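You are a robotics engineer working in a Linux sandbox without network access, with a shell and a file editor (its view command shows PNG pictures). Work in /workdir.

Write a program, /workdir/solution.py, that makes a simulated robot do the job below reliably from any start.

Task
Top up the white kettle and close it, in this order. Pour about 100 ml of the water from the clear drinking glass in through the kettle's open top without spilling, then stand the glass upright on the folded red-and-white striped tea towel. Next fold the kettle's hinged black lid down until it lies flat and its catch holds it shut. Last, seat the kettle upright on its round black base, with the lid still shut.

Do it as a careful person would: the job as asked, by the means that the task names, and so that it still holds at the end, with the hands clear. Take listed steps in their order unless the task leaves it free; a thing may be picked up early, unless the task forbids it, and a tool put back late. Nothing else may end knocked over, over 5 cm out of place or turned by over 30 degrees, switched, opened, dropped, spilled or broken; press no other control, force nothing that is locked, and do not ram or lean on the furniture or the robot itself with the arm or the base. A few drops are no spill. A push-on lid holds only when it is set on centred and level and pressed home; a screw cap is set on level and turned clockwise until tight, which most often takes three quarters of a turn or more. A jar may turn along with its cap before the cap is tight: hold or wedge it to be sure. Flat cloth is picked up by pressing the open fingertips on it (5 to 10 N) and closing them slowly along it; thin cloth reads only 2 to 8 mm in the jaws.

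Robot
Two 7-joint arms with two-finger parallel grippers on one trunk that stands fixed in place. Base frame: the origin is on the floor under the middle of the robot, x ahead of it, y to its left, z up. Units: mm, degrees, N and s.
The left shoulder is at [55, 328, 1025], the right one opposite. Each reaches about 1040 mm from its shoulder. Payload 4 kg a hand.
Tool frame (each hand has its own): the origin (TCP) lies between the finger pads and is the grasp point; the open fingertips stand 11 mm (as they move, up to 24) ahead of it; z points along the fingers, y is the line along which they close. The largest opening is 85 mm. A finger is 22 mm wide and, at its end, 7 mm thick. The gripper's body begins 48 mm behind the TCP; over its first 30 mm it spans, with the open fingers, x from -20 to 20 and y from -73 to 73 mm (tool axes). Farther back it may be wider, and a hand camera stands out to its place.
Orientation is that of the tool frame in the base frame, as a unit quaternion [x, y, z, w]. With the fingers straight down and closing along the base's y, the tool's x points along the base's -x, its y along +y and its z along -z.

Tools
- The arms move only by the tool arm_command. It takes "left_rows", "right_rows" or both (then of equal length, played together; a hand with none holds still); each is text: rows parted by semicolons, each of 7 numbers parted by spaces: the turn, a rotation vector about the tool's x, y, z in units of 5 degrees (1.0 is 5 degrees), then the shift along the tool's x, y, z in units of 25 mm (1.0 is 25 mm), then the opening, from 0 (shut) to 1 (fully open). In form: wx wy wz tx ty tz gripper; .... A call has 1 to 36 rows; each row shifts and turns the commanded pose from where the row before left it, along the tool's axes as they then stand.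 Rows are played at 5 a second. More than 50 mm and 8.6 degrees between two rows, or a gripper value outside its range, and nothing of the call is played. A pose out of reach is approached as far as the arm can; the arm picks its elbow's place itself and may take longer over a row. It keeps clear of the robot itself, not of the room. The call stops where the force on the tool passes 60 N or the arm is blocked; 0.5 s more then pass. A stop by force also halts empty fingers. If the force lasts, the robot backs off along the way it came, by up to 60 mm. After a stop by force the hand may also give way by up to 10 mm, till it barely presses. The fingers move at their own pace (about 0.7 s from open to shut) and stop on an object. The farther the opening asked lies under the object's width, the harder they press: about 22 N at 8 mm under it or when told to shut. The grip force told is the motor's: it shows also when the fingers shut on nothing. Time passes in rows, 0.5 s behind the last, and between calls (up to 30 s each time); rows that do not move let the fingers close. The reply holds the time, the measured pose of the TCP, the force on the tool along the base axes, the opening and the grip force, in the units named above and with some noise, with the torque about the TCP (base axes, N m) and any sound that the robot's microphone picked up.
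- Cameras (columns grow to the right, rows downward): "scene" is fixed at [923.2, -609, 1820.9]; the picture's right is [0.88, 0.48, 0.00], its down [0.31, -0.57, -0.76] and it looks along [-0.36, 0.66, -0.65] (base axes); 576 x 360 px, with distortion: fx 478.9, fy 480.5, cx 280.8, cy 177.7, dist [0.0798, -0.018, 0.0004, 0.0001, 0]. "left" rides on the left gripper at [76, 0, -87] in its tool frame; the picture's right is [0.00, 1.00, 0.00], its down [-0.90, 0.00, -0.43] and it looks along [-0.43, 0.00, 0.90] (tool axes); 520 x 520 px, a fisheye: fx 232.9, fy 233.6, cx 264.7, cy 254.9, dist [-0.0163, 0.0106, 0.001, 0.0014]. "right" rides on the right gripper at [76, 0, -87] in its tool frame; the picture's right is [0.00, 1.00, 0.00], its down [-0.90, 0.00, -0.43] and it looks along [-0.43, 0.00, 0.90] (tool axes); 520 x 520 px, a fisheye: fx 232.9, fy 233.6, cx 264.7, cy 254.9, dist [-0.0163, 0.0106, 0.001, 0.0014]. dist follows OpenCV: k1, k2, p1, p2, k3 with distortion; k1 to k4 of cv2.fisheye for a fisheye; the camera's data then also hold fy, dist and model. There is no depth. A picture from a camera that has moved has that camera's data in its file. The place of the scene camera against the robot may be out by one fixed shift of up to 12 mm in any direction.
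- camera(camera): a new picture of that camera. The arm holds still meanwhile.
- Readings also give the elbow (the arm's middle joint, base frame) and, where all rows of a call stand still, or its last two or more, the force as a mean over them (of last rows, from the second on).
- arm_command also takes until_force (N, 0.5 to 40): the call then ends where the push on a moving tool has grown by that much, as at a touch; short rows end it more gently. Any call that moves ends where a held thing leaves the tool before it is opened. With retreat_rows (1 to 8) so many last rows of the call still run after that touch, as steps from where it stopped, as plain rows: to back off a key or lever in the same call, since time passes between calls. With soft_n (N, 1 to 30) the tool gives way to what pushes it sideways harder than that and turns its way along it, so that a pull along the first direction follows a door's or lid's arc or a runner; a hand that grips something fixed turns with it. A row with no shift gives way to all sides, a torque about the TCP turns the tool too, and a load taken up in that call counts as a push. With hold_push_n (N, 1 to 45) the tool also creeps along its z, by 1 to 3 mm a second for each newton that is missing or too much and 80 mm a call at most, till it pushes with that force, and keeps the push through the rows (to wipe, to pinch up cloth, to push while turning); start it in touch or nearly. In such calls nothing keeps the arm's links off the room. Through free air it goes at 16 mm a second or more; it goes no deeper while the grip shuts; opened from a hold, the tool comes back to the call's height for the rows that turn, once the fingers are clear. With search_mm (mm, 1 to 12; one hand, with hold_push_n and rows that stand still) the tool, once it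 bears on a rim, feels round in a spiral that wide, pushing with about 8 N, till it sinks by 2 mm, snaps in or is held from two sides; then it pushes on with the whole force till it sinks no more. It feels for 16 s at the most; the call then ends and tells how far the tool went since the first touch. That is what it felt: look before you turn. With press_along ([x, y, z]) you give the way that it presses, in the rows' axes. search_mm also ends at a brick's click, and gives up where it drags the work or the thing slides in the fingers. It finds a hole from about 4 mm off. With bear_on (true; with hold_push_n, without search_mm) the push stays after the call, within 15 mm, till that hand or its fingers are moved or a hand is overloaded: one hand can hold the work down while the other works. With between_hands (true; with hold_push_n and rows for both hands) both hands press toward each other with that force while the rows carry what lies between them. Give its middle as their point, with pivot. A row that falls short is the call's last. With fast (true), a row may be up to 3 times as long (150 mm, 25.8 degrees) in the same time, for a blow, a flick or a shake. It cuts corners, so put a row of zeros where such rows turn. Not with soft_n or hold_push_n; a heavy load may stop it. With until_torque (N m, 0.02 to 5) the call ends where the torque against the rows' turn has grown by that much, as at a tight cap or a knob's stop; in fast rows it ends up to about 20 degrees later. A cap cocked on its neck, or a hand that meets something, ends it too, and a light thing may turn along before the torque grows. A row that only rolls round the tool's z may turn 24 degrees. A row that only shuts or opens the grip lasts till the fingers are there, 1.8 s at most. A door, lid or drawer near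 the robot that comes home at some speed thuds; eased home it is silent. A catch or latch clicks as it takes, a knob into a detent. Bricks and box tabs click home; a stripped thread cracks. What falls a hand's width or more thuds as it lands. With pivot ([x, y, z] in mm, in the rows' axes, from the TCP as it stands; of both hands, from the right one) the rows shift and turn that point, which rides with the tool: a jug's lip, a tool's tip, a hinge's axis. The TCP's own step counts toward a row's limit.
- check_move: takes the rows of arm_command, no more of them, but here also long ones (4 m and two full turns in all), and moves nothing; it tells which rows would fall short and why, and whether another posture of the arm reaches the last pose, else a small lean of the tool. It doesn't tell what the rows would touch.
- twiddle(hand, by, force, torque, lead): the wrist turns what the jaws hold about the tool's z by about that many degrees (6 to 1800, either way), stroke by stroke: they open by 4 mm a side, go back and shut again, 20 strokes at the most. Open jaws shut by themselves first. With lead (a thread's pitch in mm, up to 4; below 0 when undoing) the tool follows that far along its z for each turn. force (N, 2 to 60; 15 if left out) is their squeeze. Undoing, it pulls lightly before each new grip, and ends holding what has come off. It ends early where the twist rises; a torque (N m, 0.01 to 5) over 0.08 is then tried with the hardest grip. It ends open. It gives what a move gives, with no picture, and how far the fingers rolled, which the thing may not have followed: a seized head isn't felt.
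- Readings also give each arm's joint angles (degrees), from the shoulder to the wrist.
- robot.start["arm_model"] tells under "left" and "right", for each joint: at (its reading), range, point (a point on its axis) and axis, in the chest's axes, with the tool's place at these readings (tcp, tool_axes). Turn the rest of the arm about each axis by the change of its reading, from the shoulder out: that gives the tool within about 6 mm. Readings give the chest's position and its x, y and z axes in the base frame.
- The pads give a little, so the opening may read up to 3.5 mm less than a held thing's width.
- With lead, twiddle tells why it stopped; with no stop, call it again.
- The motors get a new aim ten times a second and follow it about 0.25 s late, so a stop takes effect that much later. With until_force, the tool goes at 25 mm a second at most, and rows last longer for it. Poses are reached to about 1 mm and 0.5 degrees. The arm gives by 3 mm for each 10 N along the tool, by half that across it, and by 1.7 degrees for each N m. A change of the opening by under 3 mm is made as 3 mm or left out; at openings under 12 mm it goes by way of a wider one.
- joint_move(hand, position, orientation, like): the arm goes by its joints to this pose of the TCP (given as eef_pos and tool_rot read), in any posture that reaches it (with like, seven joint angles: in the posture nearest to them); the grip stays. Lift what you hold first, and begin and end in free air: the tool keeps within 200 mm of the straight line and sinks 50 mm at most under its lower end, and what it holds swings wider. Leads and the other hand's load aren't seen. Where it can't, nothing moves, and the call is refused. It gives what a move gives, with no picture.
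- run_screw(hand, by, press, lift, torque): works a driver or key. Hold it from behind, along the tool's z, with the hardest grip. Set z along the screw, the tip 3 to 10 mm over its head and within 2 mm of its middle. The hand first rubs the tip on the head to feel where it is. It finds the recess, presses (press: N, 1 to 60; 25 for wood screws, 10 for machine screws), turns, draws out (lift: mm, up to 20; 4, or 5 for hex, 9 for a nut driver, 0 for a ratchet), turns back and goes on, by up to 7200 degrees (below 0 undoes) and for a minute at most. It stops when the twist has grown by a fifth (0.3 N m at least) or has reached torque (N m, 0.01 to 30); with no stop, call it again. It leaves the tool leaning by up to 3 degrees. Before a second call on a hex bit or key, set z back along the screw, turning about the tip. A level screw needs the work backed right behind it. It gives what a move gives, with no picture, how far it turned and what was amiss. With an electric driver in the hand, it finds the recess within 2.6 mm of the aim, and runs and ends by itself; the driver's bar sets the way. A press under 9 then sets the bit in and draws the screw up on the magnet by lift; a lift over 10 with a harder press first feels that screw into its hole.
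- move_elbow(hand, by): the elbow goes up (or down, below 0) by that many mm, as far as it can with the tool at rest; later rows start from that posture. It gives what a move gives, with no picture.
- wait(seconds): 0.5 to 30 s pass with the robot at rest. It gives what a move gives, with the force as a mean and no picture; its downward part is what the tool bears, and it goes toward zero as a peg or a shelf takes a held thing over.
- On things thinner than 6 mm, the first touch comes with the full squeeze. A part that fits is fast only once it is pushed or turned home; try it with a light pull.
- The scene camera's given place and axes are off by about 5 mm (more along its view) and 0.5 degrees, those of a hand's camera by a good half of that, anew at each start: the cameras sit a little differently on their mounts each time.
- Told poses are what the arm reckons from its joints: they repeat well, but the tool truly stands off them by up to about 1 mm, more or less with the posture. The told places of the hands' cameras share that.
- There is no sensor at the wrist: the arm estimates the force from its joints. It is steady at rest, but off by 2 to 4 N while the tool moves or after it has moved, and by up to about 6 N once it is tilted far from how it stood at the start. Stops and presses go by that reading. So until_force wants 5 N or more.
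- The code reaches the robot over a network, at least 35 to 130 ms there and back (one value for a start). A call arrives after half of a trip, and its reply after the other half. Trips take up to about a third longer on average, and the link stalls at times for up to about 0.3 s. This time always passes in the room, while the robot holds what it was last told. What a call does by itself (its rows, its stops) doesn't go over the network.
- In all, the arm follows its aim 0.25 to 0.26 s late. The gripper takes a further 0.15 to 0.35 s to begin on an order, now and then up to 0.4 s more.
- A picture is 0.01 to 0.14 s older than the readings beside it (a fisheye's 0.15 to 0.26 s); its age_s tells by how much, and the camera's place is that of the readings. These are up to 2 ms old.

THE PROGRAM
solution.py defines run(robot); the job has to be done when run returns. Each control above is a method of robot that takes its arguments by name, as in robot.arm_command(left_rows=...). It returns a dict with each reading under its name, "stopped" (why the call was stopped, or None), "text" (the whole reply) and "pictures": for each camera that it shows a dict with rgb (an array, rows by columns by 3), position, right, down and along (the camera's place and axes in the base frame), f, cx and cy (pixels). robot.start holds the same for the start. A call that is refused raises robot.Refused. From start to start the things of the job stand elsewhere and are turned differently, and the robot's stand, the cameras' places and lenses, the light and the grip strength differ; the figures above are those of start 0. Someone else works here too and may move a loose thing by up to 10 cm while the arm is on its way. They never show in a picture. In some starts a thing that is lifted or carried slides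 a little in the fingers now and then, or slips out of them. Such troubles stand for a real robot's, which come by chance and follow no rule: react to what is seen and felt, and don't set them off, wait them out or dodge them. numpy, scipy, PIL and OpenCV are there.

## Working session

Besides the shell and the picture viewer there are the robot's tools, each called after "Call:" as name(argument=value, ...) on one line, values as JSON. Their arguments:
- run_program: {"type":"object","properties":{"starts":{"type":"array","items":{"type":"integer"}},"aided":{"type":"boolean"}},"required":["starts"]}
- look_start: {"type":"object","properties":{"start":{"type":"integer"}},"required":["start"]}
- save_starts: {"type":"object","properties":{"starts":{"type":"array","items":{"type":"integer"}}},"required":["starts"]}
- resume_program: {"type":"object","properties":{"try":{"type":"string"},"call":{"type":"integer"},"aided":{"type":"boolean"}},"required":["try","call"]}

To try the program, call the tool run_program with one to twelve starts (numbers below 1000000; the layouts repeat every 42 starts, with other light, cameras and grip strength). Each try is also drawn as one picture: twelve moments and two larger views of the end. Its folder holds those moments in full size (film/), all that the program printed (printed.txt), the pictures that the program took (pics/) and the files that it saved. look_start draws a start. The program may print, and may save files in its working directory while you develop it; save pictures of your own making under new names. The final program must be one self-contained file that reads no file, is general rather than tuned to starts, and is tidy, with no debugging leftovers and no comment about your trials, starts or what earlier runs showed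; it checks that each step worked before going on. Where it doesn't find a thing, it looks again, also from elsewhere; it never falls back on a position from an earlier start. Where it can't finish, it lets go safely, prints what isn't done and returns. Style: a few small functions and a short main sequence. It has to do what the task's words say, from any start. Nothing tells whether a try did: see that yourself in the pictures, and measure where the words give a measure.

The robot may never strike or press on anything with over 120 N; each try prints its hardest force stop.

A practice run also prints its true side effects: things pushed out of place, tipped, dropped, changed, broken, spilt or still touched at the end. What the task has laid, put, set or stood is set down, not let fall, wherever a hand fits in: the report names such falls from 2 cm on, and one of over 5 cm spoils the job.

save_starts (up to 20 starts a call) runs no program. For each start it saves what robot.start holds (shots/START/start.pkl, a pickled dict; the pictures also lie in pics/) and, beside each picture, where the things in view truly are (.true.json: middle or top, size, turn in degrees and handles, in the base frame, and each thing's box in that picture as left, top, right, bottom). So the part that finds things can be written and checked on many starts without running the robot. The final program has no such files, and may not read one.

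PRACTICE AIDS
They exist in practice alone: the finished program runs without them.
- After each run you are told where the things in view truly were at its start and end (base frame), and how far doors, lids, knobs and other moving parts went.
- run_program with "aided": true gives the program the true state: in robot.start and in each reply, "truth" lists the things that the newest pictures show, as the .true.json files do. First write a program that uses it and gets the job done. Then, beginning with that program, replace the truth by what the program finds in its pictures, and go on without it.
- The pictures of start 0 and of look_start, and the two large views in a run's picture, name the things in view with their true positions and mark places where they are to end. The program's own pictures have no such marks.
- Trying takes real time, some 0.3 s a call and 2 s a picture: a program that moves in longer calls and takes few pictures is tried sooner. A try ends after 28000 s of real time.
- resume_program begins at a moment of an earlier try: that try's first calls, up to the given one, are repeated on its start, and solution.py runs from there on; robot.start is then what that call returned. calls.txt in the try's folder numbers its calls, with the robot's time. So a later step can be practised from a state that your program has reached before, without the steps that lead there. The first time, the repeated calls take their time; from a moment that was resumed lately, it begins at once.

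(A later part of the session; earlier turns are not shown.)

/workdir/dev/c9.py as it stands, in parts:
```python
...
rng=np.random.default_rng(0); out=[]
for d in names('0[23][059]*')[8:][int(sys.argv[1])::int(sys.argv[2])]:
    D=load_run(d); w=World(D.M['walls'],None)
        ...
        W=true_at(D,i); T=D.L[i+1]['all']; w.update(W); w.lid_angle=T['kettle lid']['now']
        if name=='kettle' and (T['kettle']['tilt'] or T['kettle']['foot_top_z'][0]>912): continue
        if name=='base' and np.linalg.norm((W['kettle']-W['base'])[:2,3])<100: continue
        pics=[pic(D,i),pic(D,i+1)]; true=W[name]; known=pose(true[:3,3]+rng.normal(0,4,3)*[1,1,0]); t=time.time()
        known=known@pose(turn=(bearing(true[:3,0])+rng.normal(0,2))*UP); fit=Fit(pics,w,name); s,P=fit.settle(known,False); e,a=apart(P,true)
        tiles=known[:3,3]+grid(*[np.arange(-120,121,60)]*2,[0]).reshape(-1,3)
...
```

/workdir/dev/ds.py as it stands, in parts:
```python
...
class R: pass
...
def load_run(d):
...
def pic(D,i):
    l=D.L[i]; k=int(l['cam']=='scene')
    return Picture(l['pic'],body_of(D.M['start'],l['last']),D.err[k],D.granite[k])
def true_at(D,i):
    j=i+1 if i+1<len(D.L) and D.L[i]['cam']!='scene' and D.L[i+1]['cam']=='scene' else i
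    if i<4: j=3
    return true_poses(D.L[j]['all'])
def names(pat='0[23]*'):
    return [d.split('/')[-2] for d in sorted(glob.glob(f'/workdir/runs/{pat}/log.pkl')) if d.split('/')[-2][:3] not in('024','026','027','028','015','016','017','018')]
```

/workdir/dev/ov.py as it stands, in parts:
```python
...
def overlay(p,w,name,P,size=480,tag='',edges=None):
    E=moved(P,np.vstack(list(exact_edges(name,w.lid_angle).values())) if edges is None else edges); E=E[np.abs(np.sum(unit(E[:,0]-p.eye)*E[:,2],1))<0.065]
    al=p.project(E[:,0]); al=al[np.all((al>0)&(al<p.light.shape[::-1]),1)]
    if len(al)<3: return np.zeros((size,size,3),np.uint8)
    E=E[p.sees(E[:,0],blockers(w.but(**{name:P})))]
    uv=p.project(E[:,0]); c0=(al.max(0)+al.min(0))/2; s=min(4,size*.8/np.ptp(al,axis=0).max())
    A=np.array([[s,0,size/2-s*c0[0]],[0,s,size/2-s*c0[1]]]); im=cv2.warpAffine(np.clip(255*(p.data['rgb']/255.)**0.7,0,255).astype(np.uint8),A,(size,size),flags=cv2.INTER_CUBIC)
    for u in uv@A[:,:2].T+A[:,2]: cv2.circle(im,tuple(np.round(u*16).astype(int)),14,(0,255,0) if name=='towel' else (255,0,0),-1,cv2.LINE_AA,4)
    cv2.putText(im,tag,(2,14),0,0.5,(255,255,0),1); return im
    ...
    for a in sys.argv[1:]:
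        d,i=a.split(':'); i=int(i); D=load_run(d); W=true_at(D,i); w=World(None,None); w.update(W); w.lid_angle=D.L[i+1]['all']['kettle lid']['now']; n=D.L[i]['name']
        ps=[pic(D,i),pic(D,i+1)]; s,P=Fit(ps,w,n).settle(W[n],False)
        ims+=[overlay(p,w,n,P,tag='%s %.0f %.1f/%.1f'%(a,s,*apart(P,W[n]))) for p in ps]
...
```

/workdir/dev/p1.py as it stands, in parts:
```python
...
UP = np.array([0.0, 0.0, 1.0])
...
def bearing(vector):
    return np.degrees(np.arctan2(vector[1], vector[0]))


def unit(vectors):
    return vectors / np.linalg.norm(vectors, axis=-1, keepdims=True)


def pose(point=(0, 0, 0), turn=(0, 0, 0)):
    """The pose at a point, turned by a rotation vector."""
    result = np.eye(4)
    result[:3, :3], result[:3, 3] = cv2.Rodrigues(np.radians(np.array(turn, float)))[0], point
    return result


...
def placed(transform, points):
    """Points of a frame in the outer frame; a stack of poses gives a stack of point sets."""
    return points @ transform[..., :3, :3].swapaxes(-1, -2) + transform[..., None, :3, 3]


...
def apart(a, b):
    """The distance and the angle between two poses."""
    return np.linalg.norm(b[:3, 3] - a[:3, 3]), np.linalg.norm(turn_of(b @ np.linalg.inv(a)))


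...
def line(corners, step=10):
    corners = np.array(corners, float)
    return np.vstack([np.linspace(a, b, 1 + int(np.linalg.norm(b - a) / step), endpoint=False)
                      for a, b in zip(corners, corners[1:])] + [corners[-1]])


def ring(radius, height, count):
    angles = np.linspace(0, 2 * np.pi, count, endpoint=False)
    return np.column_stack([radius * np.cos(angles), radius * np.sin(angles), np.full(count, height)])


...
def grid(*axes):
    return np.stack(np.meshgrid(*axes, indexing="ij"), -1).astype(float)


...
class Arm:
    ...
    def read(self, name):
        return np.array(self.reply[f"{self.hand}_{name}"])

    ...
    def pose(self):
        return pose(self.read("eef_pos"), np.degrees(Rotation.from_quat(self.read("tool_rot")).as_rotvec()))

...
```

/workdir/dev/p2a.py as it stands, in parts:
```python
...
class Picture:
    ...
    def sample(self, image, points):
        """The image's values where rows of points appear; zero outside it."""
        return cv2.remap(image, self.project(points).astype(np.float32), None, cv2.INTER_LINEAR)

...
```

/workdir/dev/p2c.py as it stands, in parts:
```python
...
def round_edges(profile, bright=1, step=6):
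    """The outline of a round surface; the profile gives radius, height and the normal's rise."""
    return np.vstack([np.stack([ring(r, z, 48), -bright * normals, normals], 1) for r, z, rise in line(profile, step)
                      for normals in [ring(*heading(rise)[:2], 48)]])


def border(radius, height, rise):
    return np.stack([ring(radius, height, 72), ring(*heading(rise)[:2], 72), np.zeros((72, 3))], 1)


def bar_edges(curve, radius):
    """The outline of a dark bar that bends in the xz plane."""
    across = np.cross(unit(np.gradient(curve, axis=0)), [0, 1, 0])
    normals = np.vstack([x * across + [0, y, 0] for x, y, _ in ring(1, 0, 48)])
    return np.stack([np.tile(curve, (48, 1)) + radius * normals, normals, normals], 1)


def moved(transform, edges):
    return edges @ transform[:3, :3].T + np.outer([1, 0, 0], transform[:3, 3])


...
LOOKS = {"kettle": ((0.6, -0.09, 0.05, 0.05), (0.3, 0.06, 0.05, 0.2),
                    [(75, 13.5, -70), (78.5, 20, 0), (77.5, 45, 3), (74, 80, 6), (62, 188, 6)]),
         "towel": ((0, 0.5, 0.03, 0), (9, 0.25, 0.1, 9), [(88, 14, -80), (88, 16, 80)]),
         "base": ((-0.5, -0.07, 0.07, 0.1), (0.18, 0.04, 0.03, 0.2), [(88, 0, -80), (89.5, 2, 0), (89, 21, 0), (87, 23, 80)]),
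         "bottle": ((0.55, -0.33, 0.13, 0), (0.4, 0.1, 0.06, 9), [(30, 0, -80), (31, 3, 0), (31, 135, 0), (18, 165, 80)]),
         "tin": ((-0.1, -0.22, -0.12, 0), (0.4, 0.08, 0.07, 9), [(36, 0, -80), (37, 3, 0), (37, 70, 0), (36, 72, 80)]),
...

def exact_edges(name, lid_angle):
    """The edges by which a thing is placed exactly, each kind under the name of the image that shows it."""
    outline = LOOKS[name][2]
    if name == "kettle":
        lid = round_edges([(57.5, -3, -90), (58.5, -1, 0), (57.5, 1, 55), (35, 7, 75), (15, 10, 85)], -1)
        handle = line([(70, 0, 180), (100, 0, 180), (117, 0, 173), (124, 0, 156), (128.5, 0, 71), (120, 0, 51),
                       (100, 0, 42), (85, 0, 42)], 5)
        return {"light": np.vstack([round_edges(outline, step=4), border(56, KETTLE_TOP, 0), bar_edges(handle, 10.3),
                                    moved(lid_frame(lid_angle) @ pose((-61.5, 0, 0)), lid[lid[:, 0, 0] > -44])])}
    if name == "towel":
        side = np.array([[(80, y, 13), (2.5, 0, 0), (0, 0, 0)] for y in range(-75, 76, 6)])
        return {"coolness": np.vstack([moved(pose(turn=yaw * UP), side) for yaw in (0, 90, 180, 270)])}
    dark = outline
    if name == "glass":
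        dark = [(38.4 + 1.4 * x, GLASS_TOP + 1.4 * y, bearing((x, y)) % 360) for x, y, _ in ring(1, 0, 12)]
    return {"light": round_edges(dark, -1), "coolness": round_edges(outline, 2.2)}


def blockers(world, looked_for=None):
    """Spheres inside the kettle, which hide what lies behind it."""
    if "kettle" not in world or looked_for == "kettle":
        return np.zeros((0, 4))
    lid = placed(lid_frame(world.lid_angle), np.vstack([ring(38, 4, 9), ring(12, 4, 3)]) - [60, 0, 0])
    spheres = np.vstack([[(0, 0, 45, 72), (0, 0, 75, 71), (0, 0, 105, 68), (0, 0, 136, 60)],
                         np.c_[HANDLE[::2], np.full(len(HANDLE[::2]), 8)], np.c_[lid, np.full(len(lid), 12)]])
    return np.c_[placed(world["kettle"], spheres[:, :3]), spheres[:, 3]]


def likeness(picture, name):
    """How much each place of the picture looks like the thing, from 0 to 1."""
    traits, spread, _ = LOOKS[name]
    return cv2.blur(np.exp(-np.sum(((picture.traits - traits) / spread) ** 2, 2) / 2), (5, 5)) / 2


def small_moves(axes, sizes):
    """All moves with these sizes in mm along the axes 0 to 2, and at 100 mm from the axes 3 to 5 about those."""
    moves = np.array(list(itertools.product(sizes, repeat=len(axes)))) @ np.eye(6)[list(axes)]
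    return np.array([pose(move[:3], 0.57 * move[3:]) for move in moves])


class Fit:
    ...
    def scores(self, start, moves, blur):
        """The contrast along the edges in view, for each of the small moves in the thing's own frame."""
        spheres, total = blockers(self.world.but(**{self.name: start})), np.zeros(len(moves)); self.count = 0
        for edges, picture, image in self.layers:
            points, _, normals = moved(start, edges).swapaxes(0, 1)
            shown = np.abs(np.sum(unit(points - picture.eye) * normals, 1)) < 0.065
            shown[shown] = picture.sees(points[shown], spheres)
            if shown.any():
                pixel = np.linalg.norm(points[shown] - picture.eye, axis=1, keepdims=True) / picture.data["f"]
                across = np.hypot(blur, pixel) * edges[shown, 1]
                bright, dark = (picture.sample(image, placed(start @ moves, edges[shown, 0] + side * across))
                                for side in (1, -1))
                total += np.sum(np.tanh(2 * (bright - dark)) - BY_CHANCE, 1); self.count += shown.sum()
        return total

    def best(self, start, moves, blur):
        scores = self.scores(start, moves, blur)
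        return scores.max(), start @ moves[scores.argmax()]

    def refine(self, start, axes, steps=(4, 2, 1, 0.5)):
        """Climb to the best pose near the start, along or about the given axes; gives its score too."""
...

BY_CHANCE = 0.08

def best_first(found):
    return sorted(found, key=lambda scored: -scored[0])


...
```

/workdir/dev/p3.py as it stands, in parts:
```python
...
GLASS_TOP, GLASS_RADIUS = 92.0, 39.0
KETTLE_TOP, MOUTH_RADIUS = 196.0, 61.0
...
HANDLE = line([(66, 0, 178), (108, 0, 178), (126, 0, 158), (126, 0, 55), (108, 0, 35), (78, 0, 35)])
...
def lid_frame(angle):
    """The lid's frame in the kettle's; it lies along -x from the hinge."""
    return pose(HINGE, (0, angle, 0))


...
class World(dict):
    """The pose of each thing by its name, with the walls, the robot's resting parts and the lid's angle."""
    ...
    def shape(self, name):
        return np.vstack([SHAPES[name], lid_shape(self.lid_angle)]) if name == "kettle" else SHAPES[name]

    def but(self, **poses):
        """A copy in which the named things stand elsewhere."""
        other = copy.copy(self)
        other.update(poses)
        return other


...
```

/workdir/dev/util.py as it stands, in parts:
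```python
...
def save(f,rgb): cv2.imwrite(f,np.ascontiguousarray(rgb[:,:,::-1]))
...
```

View /workdir/dev/v.png

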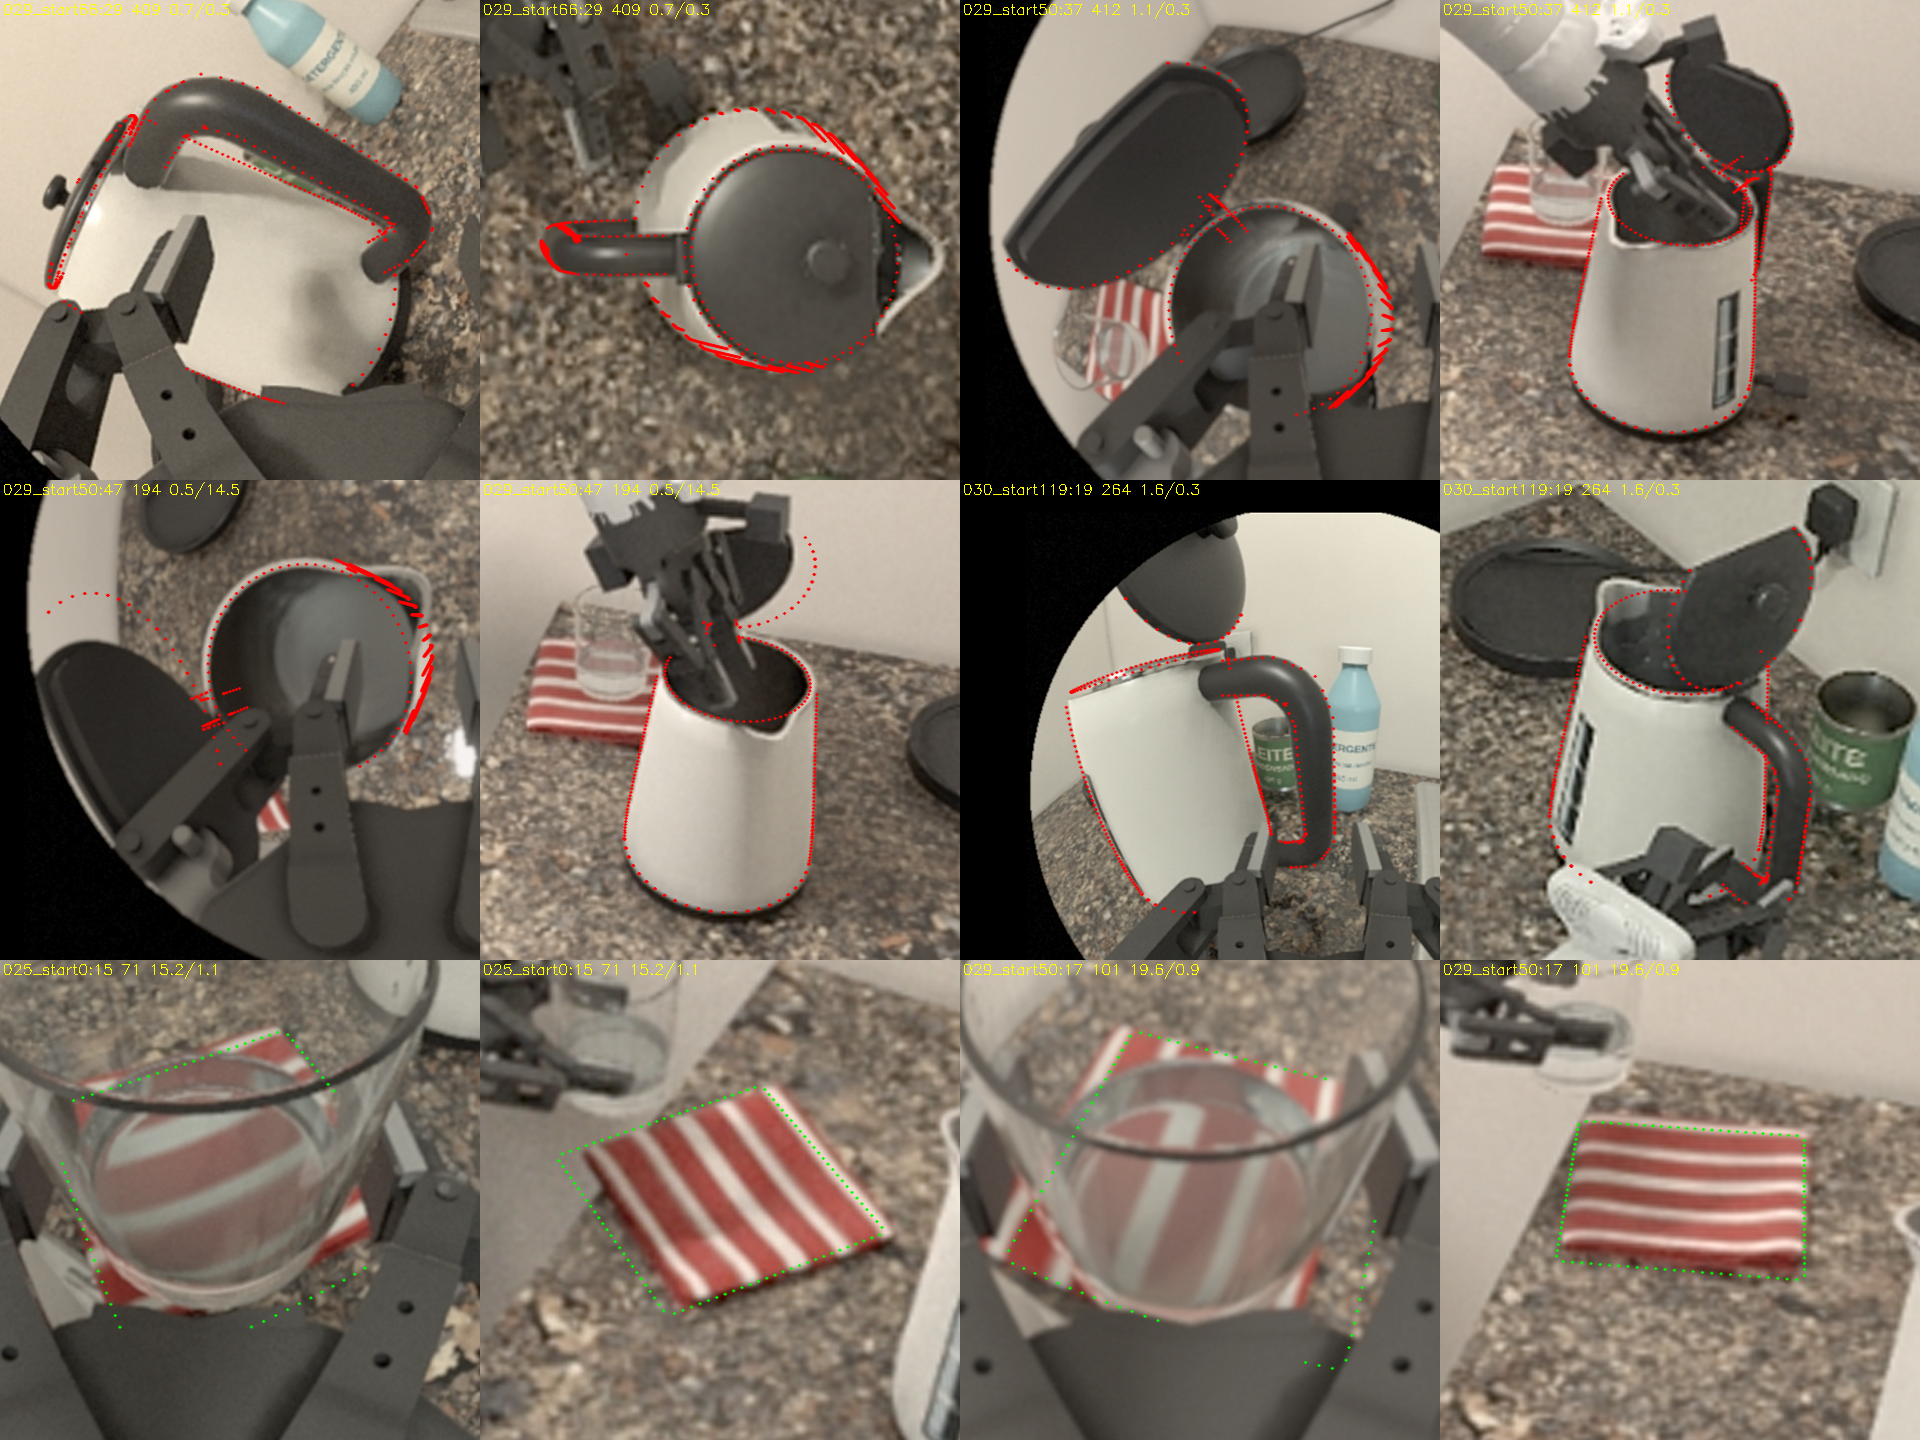

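```bash
cd /workdir/dev; cat > c13.py <<'E'
from ds import *
A=np.arange(-180,180,0.5); Z=np.arange(200,0,-0.5); Rr=np.interp(Z,[13.5,20,45,80,188,200],[75,78.5,77.5,74,62,61])
S=np.stack([Rr[:,None]*np.cos(np.radians(A)),Rr[:,None]*np.sin(np.radians(A)),Z[:,None]+0*A],-1); N=unit(S*[1,1,0])
T=grid(np.arange(-100,100,0.25),np.arange(-100,100,.25),[195.])[:,:,0].swapaxes(0,1)[200:600]
acc=np.zeros(S.shape); wt=np.zeros(S.shape[:2]); acc2=np.zeros(T.shape); n2=0
for d in names('0[23][059]*'):
    D=load_run(d)
    for i,l in enumerate(D.L[:-1]):
        if (i<3 or l['cam']!='scene' and 'inspect' in l['where']) and D.L[max(i+1,3)]['all']['kettle']['foot_top_z'][0]<912:
            W=true_at(D,i); p=pic(D,i); w=World(None,None); w.update(W); w.lid_angle=D.L[max(i+1,3)]['all']['kettle lid']['now']
            s,K=Fit([p],w,'kettle').refine(W['kettle'],(0,1,5),(1,.5))
            if s<100: continue
            P=placed(K,S); c=np.sum(unit(p.eye-P)*(N@K[:3,:3].T),-1).clip(0.5,1)-0.5; im=p.sample(p.data['rgb'].astype(np.float32),P); c=c*(im.sum(2)>0)
            acc+=im*c[...,None]; wt+=c
            if w.lid_angle and i<3 and abs(bearing((p.eye-K[:3,3])@K[:3,:3]))>70: acc2+=p.sample(p.data['rgb'].astype(np.float32),placed(K,T)); n2+=1
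a=(acc/(wt[...,None]+1e-6)).astype(np.uint8).copy(); b=(acc2/n2).astype(np.uint8).copy()
for x in range(-180,180,30): cv2.putText(a,str(x),((x+180)*2,12),0,.35,(255,0,0)); a[14:22,(x+180)*2]=(255,0,0)
for z in range(20,200,20): cv2.putText(a,str(z),(0,(200-z)*2),0,.35,(255,0,0)); a[(200-z)*2,20:720:6]=(255,0,0)
b[::40,::4]=(255,0,0); b[::4,::40]=(255,0,0)
util.save('v.png',np.hstack([a,b]))
E
python c13.py
```

```text
(no output)
```

View /workdir/dev/v.png

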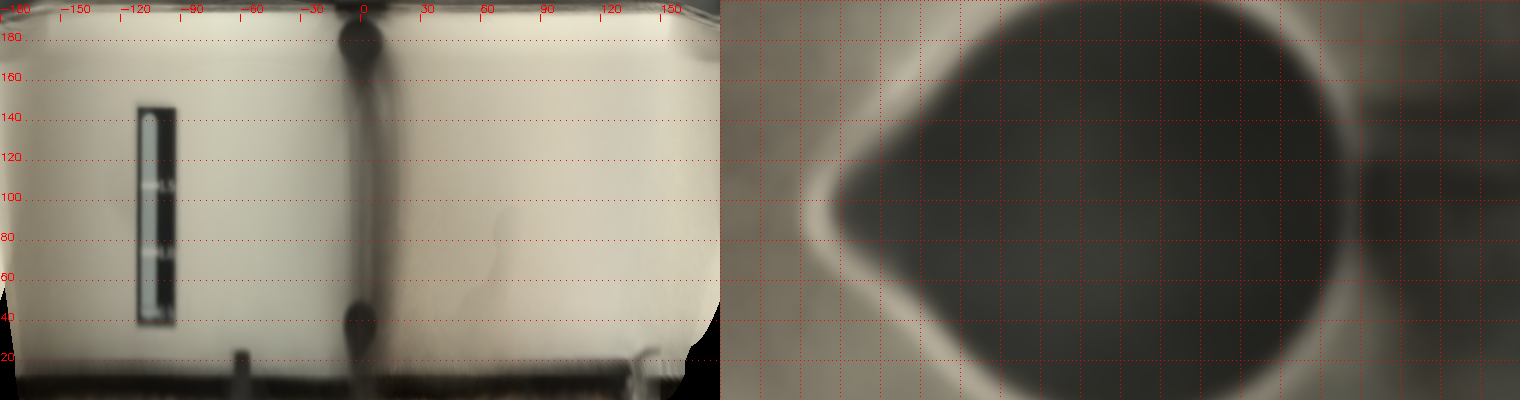

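```bash
cd /workdir/dev; python - <<'E'
s=open('p2c.py').read()
a=s.index('def border'); b=s.index('def bar_edges')
s=s[:a]+'''def border(points, toward_bright):
    return np.stack(np.broadcast_arrays(points, toward_bright, 0.0), 1)


'''+s[b:]
a=s.index('def exact_edges'); b=s.index('def blockers')
s=s[:a]+'''def kettle_edges(lid_angle):
    lid = round_edges([(57.5, -3, -90), (58.5, -1, 0), (57.5, 1, 55), (35, 7, 75), (15, 10, 85)], -1)
    handle = line([(70, 0, 180), (100, 0, 180), (117, 0, 173), (124, 0, 156), (128.5, 0, 71), (120, 0, 51),
                   (100, 0, 42), (85, 0, 42)], 5)
    out = ring(1, 0, 72)
    mouth = out * np.interp(out[:, :1], [-1, -0.97, -0.87], [71, 63, 55.5]) + KETTLE_TOP * UP
    gauge = line([(77.5, 0, 40), (74, 0, 80), (67, 0, 143)], 4)
    return np.vstack([round_edges(LOOKS["kettle"][2], step=4), border(mouth, out), bar_edges(handle, 10.3),
                      moved(lid_frame(lid_angle) @ pose((-61.5, 0, 0)), lid[lid[:, 0, 0] > -44]),
                      *(moved(pose(turn=(9.6 * side - 102) * UP), border(gauge, (0, side, 0))) for side in (1, -1))])


def exact_edges(name, lid_angle):
    """The edges by which a thing is placed exactly, each kind under the name of the image that shows it."""
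    if name == "kettle":
        return {"light": kettle_edges(lid_angle)}
    if name == "towel":
        hem = line([(80, -72, 13), (80, 72, 13)], 12)
        return {"coolness": np.vstack([moved(pose(turn=yaw * UP), border(hem, (depth, 0, 0)))
                                       for yaw in (0, 90, 180, 270) for depth in (3, 6, 9, 12)])}
    dark = outline = LOOKS[name][2]
    if name == "glass":
        dark = [(38.4 + 1.4 * x, GLASS_TOP + 1.4 * y, bearing((x, y)) % 360) for x, y, _ in ring(1, 0, 12)]
    return {"light": round_edges(dark, -1), "coolness": round_edges(outline, 2.2)}


'''+s[b:]
a=s.index('def blockers'); b=s.index('def likeness')
s=s[:a]+'''def blockers(world, fitted):
    """Spheres inside the kettle and the glass, which hide what lies behind them."""
    lid = placed(lid_frame(world.lid_angle), np.vstack([ring(38, 4, 9), ring(12, 4, 3)]) - [60, 0, 0])
    inside = {"kettle": np.vstack([[(0, 0, 45, 72), (0, 0, 75, 71), (0, 0, 105, 68), (0, 0, 136, 60)],
                                   np.insert(HANDLE[::2], 3, 8, axis=1), np.insert(lid, 3, 12, axis=1)]),
              "glass": np.array([(0, 0, 20, 33), (0, 0, 45, 35)]) * (fitted != "glass")}
    return np.vstack([np.zeros((0, 4))] + [np.c_[placed(world[name], spheres[:, :3]), spheres[:, 3]]
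                                           for name, spheres in inside.items() if name in world])


'''+s[b:]
s=s.replace("blockers(self.world.but(**{self.name: start}))","blockers(self.world.but(**{self.name: start}), self.name)")
a=s.index('    def best(self'); b=s.index('BY_CHANCE = 0.08')
s=s[:a]+'''    def best(self, start, moves, blur, anchor=None):
        """The best score and pose of the moves; each mm from the anchor costs a point."""
        scores, places = self.scores(start, moves, blur), start @ moves
        if anchor is not None:
            scores -= np.linalg.norm((places - anchor) * [70, 70, 70, 1], axis=(1, 2))
        return scores.max(), places[scores.argmax()]

    def refine(self, start, axes):
        """Climb to the best pose near the start, along or about the given axes; gives its score too."""
        place = start
        for step in (4, 2, 1, 0.5):
            moves = small_moves(axes, [0, step, -step])
            for _ in range(5):
                (score, place), last = self.best(place, moves, max(0.7 * step, 1), start), place
                if np.allclose(place, last):
                    break
        return score, place

    def settle(self, start):
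        """The best score and pose of a standing thing within some 20 mm of the start, turned any way."""
        step = 1.5 if self.name == "glass" else 4
        place = self.best(start, small_moves((0, 1), np.arange(-21, 22, step)), 0.7 * step)[1]
        if self.name in ("glass", "base"):
            return self.refine(place, (0, 1))
        moves = small_moves((0, 1), (0, 4, -4))
        turns = best_first(self.best(place @ pose(turn=yaw * UP), moves, 3) for yaw in np.arange(0, 360, 3.75))
        return best_first(self.refine(place, (0, 1, 5)) for _, place in turns[:3])[0]


'''+s[b:]
open('p2c.py','w').write(s)
s=open('c9.py').read()
s=s.replace("s,P=fit.settle(known,False);","s,P=fit.refine(known,(0,1,5) if name in('kettle','towel') else (0,1)); s2,P2=fit.settle(known); s,P=(s2,P2) if s2>s+12 else (s,P);").replace("rng.normal(0,4,3)","rng.normal(0,2.5,3)")
s=s.replace("pics=[pic(D,i),pic(D,i+1)]; true","pics=[pic(D,i),pic(D,i+1)]; true")
open('c9.py','w').write(s)
s=open('ov.py').read().replace("blockers(w.but(**{name:P}))","blockers(w.but(**{name:P}),name)").replace("settle(W[n],False)","refine(W[n],(0,1,5))"); open('ov.py','w').write(s)
E
export OMP_NUM_THREADS=1 OPENBLAS_NUM_THREADS=1; python c9.py 0 2 > o1.txt 2>&1 & python c9.py 1 2 > o2.txt 2>&1; wait; cat o1.txt o2.txt; python c9s.py | sed 's/array//g' | grep -v '^0[23]'
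```

```text
('base', 'seat_kettle') 3 err [2.6 3.3 3.4] yaw [0. 0. 0.] t 0.2
     s [47. 52. 74. 94. 99.] hand [ 8. 11. 23.] [82. 85. 98.] scene [38. 42. 59.] [100. 114. 170.]
     rival [ 1. 14. 17.] coarse true [18. 22. 36.] rival [ 3. 11. 13.] missed 0 wrong yaw 0 rival wins 0
('base', 'seat_kettle', 'inspect') 23 err [1.6 3.  3.2] yaw [0. 0. 0.] t 0.2
     s [ 73.  97. 120. 135. 139.] hand [27. 49. 61.] [118. 156. 172.] scene [43. 47. 59.] [138. 147. 174.]
     rival [-5.  3. 13.] coarse true [55. 72. 89.] rival [ 6. 11. 17.] missed 0 wrong yaw 0 rival wins 0
('glass', 'stand_glass') 23 err [1.5 2.5 3.8] yaw [0. 0. 0.] t 0.4
     s [ 50.  69.  89. 159. 162.] hand [27. 52. 72.] [266. 293. 311.] scene [-1. 11. 29.] [229. 235. 260.]
     rival [16. 27. 28.] coarse true [0. 0. 0.] rival [-1.  3.  6.] missed 23 wrong yaw 0 rival wins 0
('glass', 'take_glass') 24 err [1.5 2.7 5.6] yaw [0. 0. 0.] t 0.4
     s [ 41.  56.  77. 112. 175.] hand [ 7. 27. 51.] [311. 315. 323.] scene [ 1. 20. 35.] [ 22. 217. 242.]
     rival [ 0. 25. 33.] coarse true [ 5. 22. 44.] rival [ 5. 13. 20.] missed 0 wrong yaw 0 rival wins 0
     BAD [('029_start55', 6, 6, 0)]
('glass', 'take_glass', 'inspect') 26 err [1.4 2.5 2.8] yaw [0. 0. 0.] t 0.4
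     s [ 44.  85. 103. 123. 179.] hand [43. 55. 74.] [258. 266. 343.] scene [-1. 11. 31.] [  3.  99. 230.]
     rival [ 5. 19. 27.] coarse true [32. 49. 81.] rival [ 7. 23. 36.] missed 0 wrong yaw 0 rival wins 0
('kettle', 'pour') 26 err [2.4 4.2 5.4] yaw [0.4 0.9 1.2] t 2.0
     s [186. 228. 278. 362. 645.] hand [ 4. 28. 55.] [123. 194. 228.] scene [140. 175. 227.] [248. 354. 462.]
     rival [ 67. 114. 222.] coarse true [ 0. 24. 43.] rival [21. 43. 67.] missed 1 wrong yaw 2 rival wins 0
     BAD [('029_start55', 9, 5, 1), ('029_start55', 11, 5, 0), ('030_start83', 13, 5, 1)]
('kettle', 'seat_kettle') 21 err [1.9 2.9 4.4] yaw [0.5 1.7 2. ] t 2.1
     s [223. 255. 306. 364. 948.] hand [19. 45. 89.] [280. 295. 361.] scene [167. 190. 233.] [361. 367. 465.]
     rival [ 75. 153. 286.] coarse true [28. 33. 68.] rival [ 31.  46. 129.] missed 0 wrong yaw 2 rival wins 0
('kettle', 'seat_kettle', 'inspect') 23 err [1.7 3.  4.2] yaw [0.4 0.8 0.9] t 2.2
     s [ 274.  322.  402.  521. 1111.] hand [ 98. 114. 186.] [306. 342. 388.] scene [131. 192. 226.] [307. 374. 457.]
     rival [ 46. 160. 266.] coarse true [60. 77. 95.] rival [ 30.  46. 142.] missed 0 wrong yaw 0 rival wins 0
('kettle', 'shut_lid') 23 err [1.7 2.8 4.4] yaw [0.4 0.6 2.3] t 2.2
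     s [ 238.  305.  379.  508. 1070.] hand [ 33.  90. 142.] [215. 288. 355.] scene [167. 200. 246.] [368. 407. 464.]
     rival [ 78. 150. 185.] coarse true [ 0.  2. 54.] rival [27. 69. 90.] missed 3 wrong yaw 5 rival wins 0
('kettle', 'shut_lid', 'best_side', 'arrange_kettle') 80 err [1.4 3.1 4.8] yaw [  0.4   0.9 148.5] t 2.2
     s [ 263.  314.  458.  571. 1159.] hand [ 88.  98. 195.] [261. 322. 722.] scene [125. 184. 235.] [264. 386. 454.]
     rival [ 73. 182. 334.] coarse true [ 0. 38. 73.] rival [22. 53. 70.] missed 3 wrong yaw 3 rival wins 0
     BAD [('029_start50', 47, 1, 148), ('029_start55', 23, 5, 1)]
('kettle', 'take_glass', 'arrange_kettle') 12 err [2.9 3.6 3.8] yaw [0.7 1.1 1.2] t 2.3
     s [265. 322. 386. 705. 877.] hand [ 96. 100. 113.] [254. 260. 361.] scene [166. 222. 262.] [397. 414. 462.]
     rival [ 83. 178. 195.] coarse true [68. 73. 84.] rival [29. 43. 44.] missed 0 wrong yaw 0 rival wins 0
('kettle', 'turn_kettle') 8 err [0.7 1.  1.1] yaw [0.3 0.6 0.8] t 2.3
     s [457. 459. 494. 559. 564.] hand [227. 230. 261.] [702. 704. 730.] scene [182. 198. 241.] [384. 392. 428.]
     rival [149. 212. 231.] coarse true [75. 81. 89.] rival [43. 51. 52.] missed 0 wrong yaw 0 rival wins 0
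('towel', 'stand_glass') 23 err [ 6.7 15.8 18.8] yaw [0. 0. 0.] t 0.6
     s [101. 128. 172. 208. 213.] hand [ 9. 12. 31.] [52. 57. 72.] scene [ 54. 100. 147.] [ 72. 138. 188.]
     rival [ 65.  80. 100.] coarse true [0. 0. 0.] rival [ 5. 11. 15.] missed 22 wrong yaw 0 rival wins 0
     BAD [('025_start0', 15, 7, 0), ('025_start11', 15, 11, 0), ('025_start31', 15, 17, 0), ('029_start42', 15, 6, 0), ('029_start50', 17, 19, 0), ('029_start55', 17, 6, 0), ('029_start73', 15, 10, 0), ('030_start119', 15, 7, 0)]
own [0.3 0.1] [1.4 1.5] world [ 0.4 -0.4]
```

```bash
cd /workdir/dev; cat > c14.py <<'E'
from ds import *
for d in names('0[23][09]*')[10:][int(sys.argv[1])::2]:
    D=load_run(d); w=World(D.M['walls'],None); r=R(); r.start=D.M['start']; arm=Arm(r,D.M['hand']); grip=None; print(d)
    for i,l in enumerate(D.L[:-1]):
        name=l.get('name')
        if l['cam']=='scene' or not name or l['where'][0]!='seat_kettle': continue
        W=true_at(D,i); arm.reply=l['last']; held=bool(l['load'])
        if not held and grip is None: continue
        if held and grip is None: grip=l['load'][1]; w.update(W)
        if held and name=='kettle' and i>0 and D.L[i-2].get('name')=='kettle': continue
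        w.lid_angle=0; pics=[pic(D,i),pic(D,i+1)]; t=time.time()
        if held: w['kettle']=arm.pose@grip
        e0=(w['kettle']-W['kettle'])[:3,3]
        s,K=Fit(pics,w,'kettle').refine(w['kettle'],range(6)); w['kettle']=K
        if held: grip=np.linalg.inv(arm.pose)@K
        f=Fit(pics,w,'base'); sb,B=f.refine(w['base'],(0,1)); s2,B2=f.settle(w['base']); sb,B=(s2,B2) if s2>sb+12 else (sb,B); w['base']=B
        ek,eb=(K-W['kettle'])[:3,3],(B-W['base'])[:2,3]; z=W['kettle'][2,3]-910
        print('  ',i,'H' if held else ' ','z%.0f'%z,'k %.0f'%s,ek,'%.1f°'%apart(K,W['kettle'])[1],'b %.0f/%d'%(sb,f.count),eb,'rel',ek[:2]-eb,'!!!'*int(np.linalg.norm(ek[:2]-eb)>3.5))
E
export OMP_NUM_THREADS=1 OPENBLAS_NUM_THREADS=1; python c14.py 0 > o1.txt 2>&1 & python c14.py 1 > o2.txt 2>&1; wait; cat o1.txt o2.txt | awk '/^0/{n=0} {n++; if(n<=4|| n%4==0 || /!!!/ || !/ H /) print}' | head -170
```

```text
029_start42
   37 H z101 k 209 [ 3.  -1.6 -1.8] 1.7° b 50/146 [ 0.5 -1.5] rel [ 2.5 -0.1] 
   39 H z101 k 236 [ 3.  -1.6 -1.7] 1.7° b 53/148 [ 0.5 -1.5] rel [ 2.5 -0.1] 
   45   z22 k 37 [-31.1   8.5  73.8] 15.5° b 42/270 [ 1. -1.] rel [-32.1   9.5] !!!
   47   z22 k 63 [-30.7   4.7  79. ] 15.9° b 54/280 [ 0.5 -1. ] rel [-31.2   5.7] !!!
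029_start50
   63 H z101 k 234 [-0.2 -0.6  1.4] 0.7° b 67/174 [0.5 0.5] rel [-0.7 -1.1] 
   65 H z101 k 255 [-0.2  1.4  1.2] 1.1° b 68/174 [0.5 0.5] rel [-0.7  0.9] 
   71   z21 k -17 [-37.9   6.9  77.7] 7.2° b 57/216 [ 0. -1.] rel [-37.9   7.9] !!!
   73   z21 k -5 [-34.4   7.7  77.2] 7.3° b 62/254 [-2.  1.] rel [-32.4   6.7] !!!
029_start55
   35 H z102 k 202 [ 8.3 -2.7  3.2] 2.7° b 37/132 [ 2. -2.] rel [ 6.3 -0.7] !!!
   37 H z102 k 219 [8.8 0.  3.5] 2.7° b 40/134 [ 2. -2.] rel [6.8 2. ] !!!
   43   z16 k 167 [14.  -1.1 81.8] 18.1° b 48/242 [ 2.  -2.5] rel [12.   1.4] !!!
   45   z16 k 247 [16.8  3.5 87. ] 22.9° b 68/264 [ 1. -2.] rel [15.8  5.5] !!!
029_start73
   41 H z102 k 244 [8.1 3.  2.4] 2.5° b 27/120 [2. 0.] rel [6.1 3. ] !!!
   43 H z102 k 272 [9.1 3.  2.7] 3.0° b 28/120 [2. 0.] rel [7.1 3. ] !!!
   49   z16 k 98 [-2.2  0.  68.2] 12.5° b 27/154 [2. 0.] rel [-4.2  0. ] !!!
   51   z16 k 141 [-3.9 -3.4 67.9] 15.2° b 41/202 [1.  0.5] rel [-4.9 -3.9] !!!
030_start119
   41 H z103 k 225 [ 7.6  8.4 -1.2] 3.5° b 49/172 [ 1.5 -0.5] rel [6.1 8.9] !!!
   43 H z101 k 294 [-2.8 -4.3  1.2] 2.7° b 53/176 [2.5 0.5] rel [-5.3 -4.8] !!!
   45 H z34 k 293 [1.8 2.  1.2] 0.9° b 33/196 [3.5 5. ] rel [-1.7 -3. ] 
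   55 H z25 k 307 [ 0.8  2.6 -0.2] 1.0° b 40/168 [1.5 1. ] rel [-0.7  1.6] 
   61   z20 k 329 [0.3 1.4 0. ] 1.7° b 58/190 [2.5 0.5] rel [-2.2  0.9] 
   63   z20 k 391 [-0.3  0.1 -1.1] 1.0° b 63/202 [2.5 0.5] rel [-2.8 -0.4] 
030_start52
   29 H z101 k 212 [-3.8 -5.4  1.6] 5.3° b 22/100 [ 3.5 -3. ] rel [-7.3 -2.4] !!!
   31 H z101 k 224 [-2.3 -5.7  1.8] 5.1° b 27/96 [ 3.5 -3. ] rel [-5.8 -2.7] !!!
   33 H z32 k 235 [-3.5 -6.   1.6] 4.4° b 14/96 [ 3.5 -1.5] rel [-7.  -4.5] !!!
   35 H z31 k 241 [-3.1 -7.   2.4] 4.8° b 17/98 [ 3.5 -1.5] rel [-6.6 -5.5] !!!
   39 H z23 k 232 [-4.8 -6.9  1.6] 4.7° b 12/106 [12.5  3.5] rel [-17.3 -10.4] !!!
   41   z20 k 342 [ 3.4 -0.9 -6. ] 0.5° b 31/170 [16.   7.5] rel [-12.6  -8.4] !!!
   43   z20 k 537 [ 0.2 -1.9 -0.8] 0.6° b 73/248 [ 2.5 -1. ] rel [-2.3 -0.9] 
030_start76
   41 H z100 k 300 [0.7 2.  1.4] 0.8° b 50/160 [1.  0.5] rel [-0.3  1.5] 
   43 H z99 k 318 [0.7 2.  2.5] 0.8° b 51/160 [1.5 0.5] rel [-0.8  1.5] 
   45 H z32 k 330 [-0.3  2.3  1.2] 0.9° b 37/142 [2. 1.] rel [-2.3  1.3] 
   53   z16 k 408 [ 1.2 -0.7  2.8] 1.4° b 54/182 [2. 1.] rel [-0.8 -1.7] 
   55   z16 k 459 [-0.1  0.2 -1.4] 0.9° b 70/212 [2. 1.] rel [-2.1 -0.8] 
030_start84
   41 H z93 k 330 [ 5.6  4.4 -0.2] 2.0° b 49/170 [ 0.5 -1. ] rel [5.1 5.4] !!!
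   43 H z93 k 323 [ 1.8  3.2 -0.8] 1.6° b 46/168 [ 0.5 -1.5] rel [1.3 4.7] !!!
   45 H z33 k 321 [ 0.7  3.7 -1.1] 1.7° b 26/178 [-0.5 -3.5] rel [1.2 7.2] !!!
   47 H z33 k 325 [ 0.6  3.8 -1.1] 1.7° b 36/178 [-0.5 -3.5] rel [1.1 7.3] !!!
   51 H z23 k 333 [ 3.1  4.2 -0. ] 2.0° b 33/166 [-0.5 -1. ] rel [3.6 5.2] !!!
   53 H z28 k 360 [ 2.6  2.9 -0. ] 1.2° b 38/166 [0.  0.5] rel [2.6 2.4] !!!
   55 H z28 k 360 [ 2.6  2.9 -0. ] 1.2° b 41/166 [0.  0.5] rel [2.6 2.4] !!!
   59 H z24 k 355 [ 0.3  3.  -0.8] 1.6° b 35/148 [ 1.5 -0.5] rel [-1.2  3.5] !!!
   61 H z30 k 358 [ 1.6  3.6 -0.3] 1.6° b 37/156 [ 0.5 -0.5] rel [1.1 4.1] !!!
   63 H z30 k 361 [ 1.6  3.6 -0.3] 1.6° b 37/156 [ 0.5 -0.5] rel [1.1 4.1] !!!
   67 H z24 k 350 [ 0.7  3.4 -0.3] 1.3° b 33/148 [ 1.5 -3. ] rel [-0.8  6.4] !!!
   69 H z30 k 355 [2.  3.2 0.6] 1.3° b 35/146 [ 1.5 -3. ] rel [0.5 6.2] !!!
   71 H z30 k 357 [2.  3.2 0.6] 1.5° b 35/146 [ 1.5 -3. ] rel [0.5 6.2] !!!
   75 H z22 k 352 [2.5 2.6 0.8] 1.4° b 38/146 [ 1.  -1.5] rel [1.5 4.1] !!!
   77   z22 k 366 [1.8 2.  0.3] 1.2° b 36/180 [0.5 1.5] rel [1.3 0.5] 
   79   z22 k 453 [-0.2  0.9 -4.8] 1.5° b 63/214 [0.5 1.5] rel [-0.7 -0.6] 
029_start47
   41 H z101 k 263 [3.8 3.9 2.9] 1.9° b 23/106 [0. 0.] rel [3.8 3.9] !!!
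   43 H z101 k 290 [3.7 4.1 3.1] 2.1° b 24/100 [0. 0.] rel [3.7 4.1] !!!
   49   z16 k 84 [-7.3  1.7 70.3] 13.3° b 21/144 [-0.5  0. ] rel [-6.8  1.7] !!!
   51   z16 k 140 [-13.7  -7.6  65.7] 13.6° b 47/210 [-0.5  3.5] rel [-13.2 -11.1] !!!
029_start53
029_start66
   33 H z101 k 65 [33.  -5.8  1.7] 11.8° b 6/98 [-1.  -0.5] rel [34.  -5.3] !!!
   35 H z101 k 83 [33.  -5.8  1.7] 11.8° b 7/98 [-1.  -0.5] rel [34.  -5.3] !!!
   41   z16 k 16 [42.7  7.9 81.7] 16.0° b 51/278 [-1.5 -1. ] rel [44.2  8.9] !!!
   43   z16 k 44 [47.3  7.3 84. ] 16.7° b 62/278 [-1.5 -1.5] rel [48.8  8.8] !!!
029_start77
   41 H z100 k 270 [-1.5  1.4  2.1] 1.1° b 50/140 [0. 0.] rel [-1.5  1.4] 
   43 H z99 k 283 [-2.9 -3.2  1. ] 1.9° b 54/138 [0. 0.] rel [-2.9 -3.2] !!!
030_start51
   37 H z101 k 332 [-3.1 -0.5  0.9] 1.0° b 43/138 [ 0.  -1.5] rel [-3.1  1. ] 
   39 H z102 k 347 [-1.6  1.4  0.9] 1.5° b 44/138 [ 0.  -1.5] rel [-1.6  2.9] 
   41 H z32 k 377 [-1.4  1.   0.1] 1.1° b 37/150 [-0.5 -2.5] rel [-0.9  3.5] !!!
   43 H z32 k 379 [-1.4  1.   0.2] 1.1° b 43/150 [-0.5 -2.5] rel [-0.9  3.5] !!!
   51 H z28 k 385 [-1.  -2.   0.4] 0.3° b 44/142 [-1. -1.] rel [ 0. -1.] 
   55 H z22 k 355 [-1.3 -0.3 -0.3] 0.9° b 40/156 [-1.5 -5. ] rel [0.2 4.7] !!!
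   63 H z21 k 374 [-0.6 -0.7  0.1] 0.6° b 47/172 [-1.5 -2.5] rel [0.9 1.8] 
   73 H z30 k 361 [-2.  -0.5  0.4] 0.5° b 44/170 [-1.5 -2.5] rel [-0.5  2. ] 
   81   z23 k 152 [ 0.9  6.9 -1.7] 27.1° b 39/164 [ 1. -1.] rel [-0.1  7.9] !!!
   83   z23 k 272 [-1.7 -3.2 -8.6] 28.3° b 48/174 [ 0.5 -2.5] rel [-2.2 -0.7] 
030_start64
   29 H z101 k 320 [-1.3 -1.3  2.8] 1.0° b 49/148 [0. 1.] rel [-1.3 -2.3] 
   31 H z102 k 342 [-1.3 -1.3  1.8] 1.0° b 49/148 [0. 1.] rel [-1.3 -2.3] 
   33 H z26 k 329 [-1.  -0.9  2.2] 1.0° b 32/156 [-1.5  1.5] rel [ 0.5 -2.4] 
   41 H z20 k 335 [ 2.  -0.5  2.2] 2.9° b 44/130 [-1.5  1.5] rel [ 3.5 -2. ] !!!
   43 H z20 k 336 [ 2.  -0.5  2.2] 2.9° b 44/132 [-1.5  1.5] rel [ 3.5 -2. ] !!!
   55 H z23 k 337 [0.1 0.4 1.6] 0.5° b 47/146 [ 2. -1.] rel [-1.9  1.4] 
   63 H z23 k 344 [-1.9  0.4  0.9] 1.0° b 49/142 [2.5 0. ] rel [-4.4  0.4] !!!
   65 H z30 k 357 [-0.5 -0.1  1.7] 1.0° b 50/150 [2.5 0. ] rel [-3.  -0.1] 
   73   z20 k 375 [ 1.3 -0.1  4.6] 0.9° b 54/170 [-0.5  0.5] rel [ 1.8 -0.6] 
   75   z20 k 460 [-1.8 -3.3  0.1] 1.9° b 79/218 [-0.5  0.5] rel [-1.3 -3.8] !!!
030_start83
030_start92
   45 H z102 k 292 [-0.9  1.3  1.9] 1.1° b 50/204 [1.  1.5] rel [-1.9 -0.2] 
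   47 H z102 k 308 [-0.9  1.3  1.9] 1.1° b 54/202 [1.  1.5] rel [-1.9 -0.2] 
   49 H z29 k 315 [-0.1  0.6  3.1] 1.1° b 42/158 [1.  1.5] rel [-1.1 -0.9] 
   55 H z23 k 208 [10.1 13.   1. ] 6.4° b 19/172 [-13.   -5.5] rel [23.1 18.5] !!!
   57 H z22 k 242 [5.1 7.1 1.5] 4.4° b 40/174 [ 1.5 -0.5] rel [3.6 7.6] !!!
   59 H z22 k 278 [0.6 0.7 2.3] 1.4° b 42/172 [ 1.5 -0.5] rel [-0.9  1.2] 
   63 H z21 k 204 [10.6 12.2  0.4] 6.4° b 41/178 [ 0.5 -1.5] rel [10.1 13.7] !!!
   65 H z21 k 199 [ 9.4 11.2  0. ] 5.7° b 41/180 [ 0.5 -1.5] rel [ 8.9 12.7] !!!
   67 H z21 k 199 [ 9.4 11.2 -0.1] 5.7° b 42/180 [ 1.5 -1. ] rel [ 7.9 12.2] !!!
   71 H z21 k 251 [1.7 1.5 3. ] 2.3° b 40/180 [ 1.5 -1. ] rel [0.2 2.5] 
   73 H z21 k 275 [1.9 2.3 2.7] 2.3° b 41/186 [ 1.  -1.5] rel [0.9 3.8] !!!
   81 H z22 k 249 [3.7 2.3 2.6] 2.9° b 39/178 [ 1.  -1.5] rel [2.7 3.8] !!!
   83 H z22 k 249 [3.7 2.6 2.5] 2.9° b 39/178 [ 1.  -1.5] rel [2.7 4.1] !!!
   89   z22 k 272 [2.1 1.9 1. ] 1.9° b 34/176 [1. 0.] rel [1.1 1.9] 
   91   z22 k 394 [-0.6  1.1 -0.8] 0.9° b 29/176 [ 0. -3.] rel [-0.6  4.1] !!!
```

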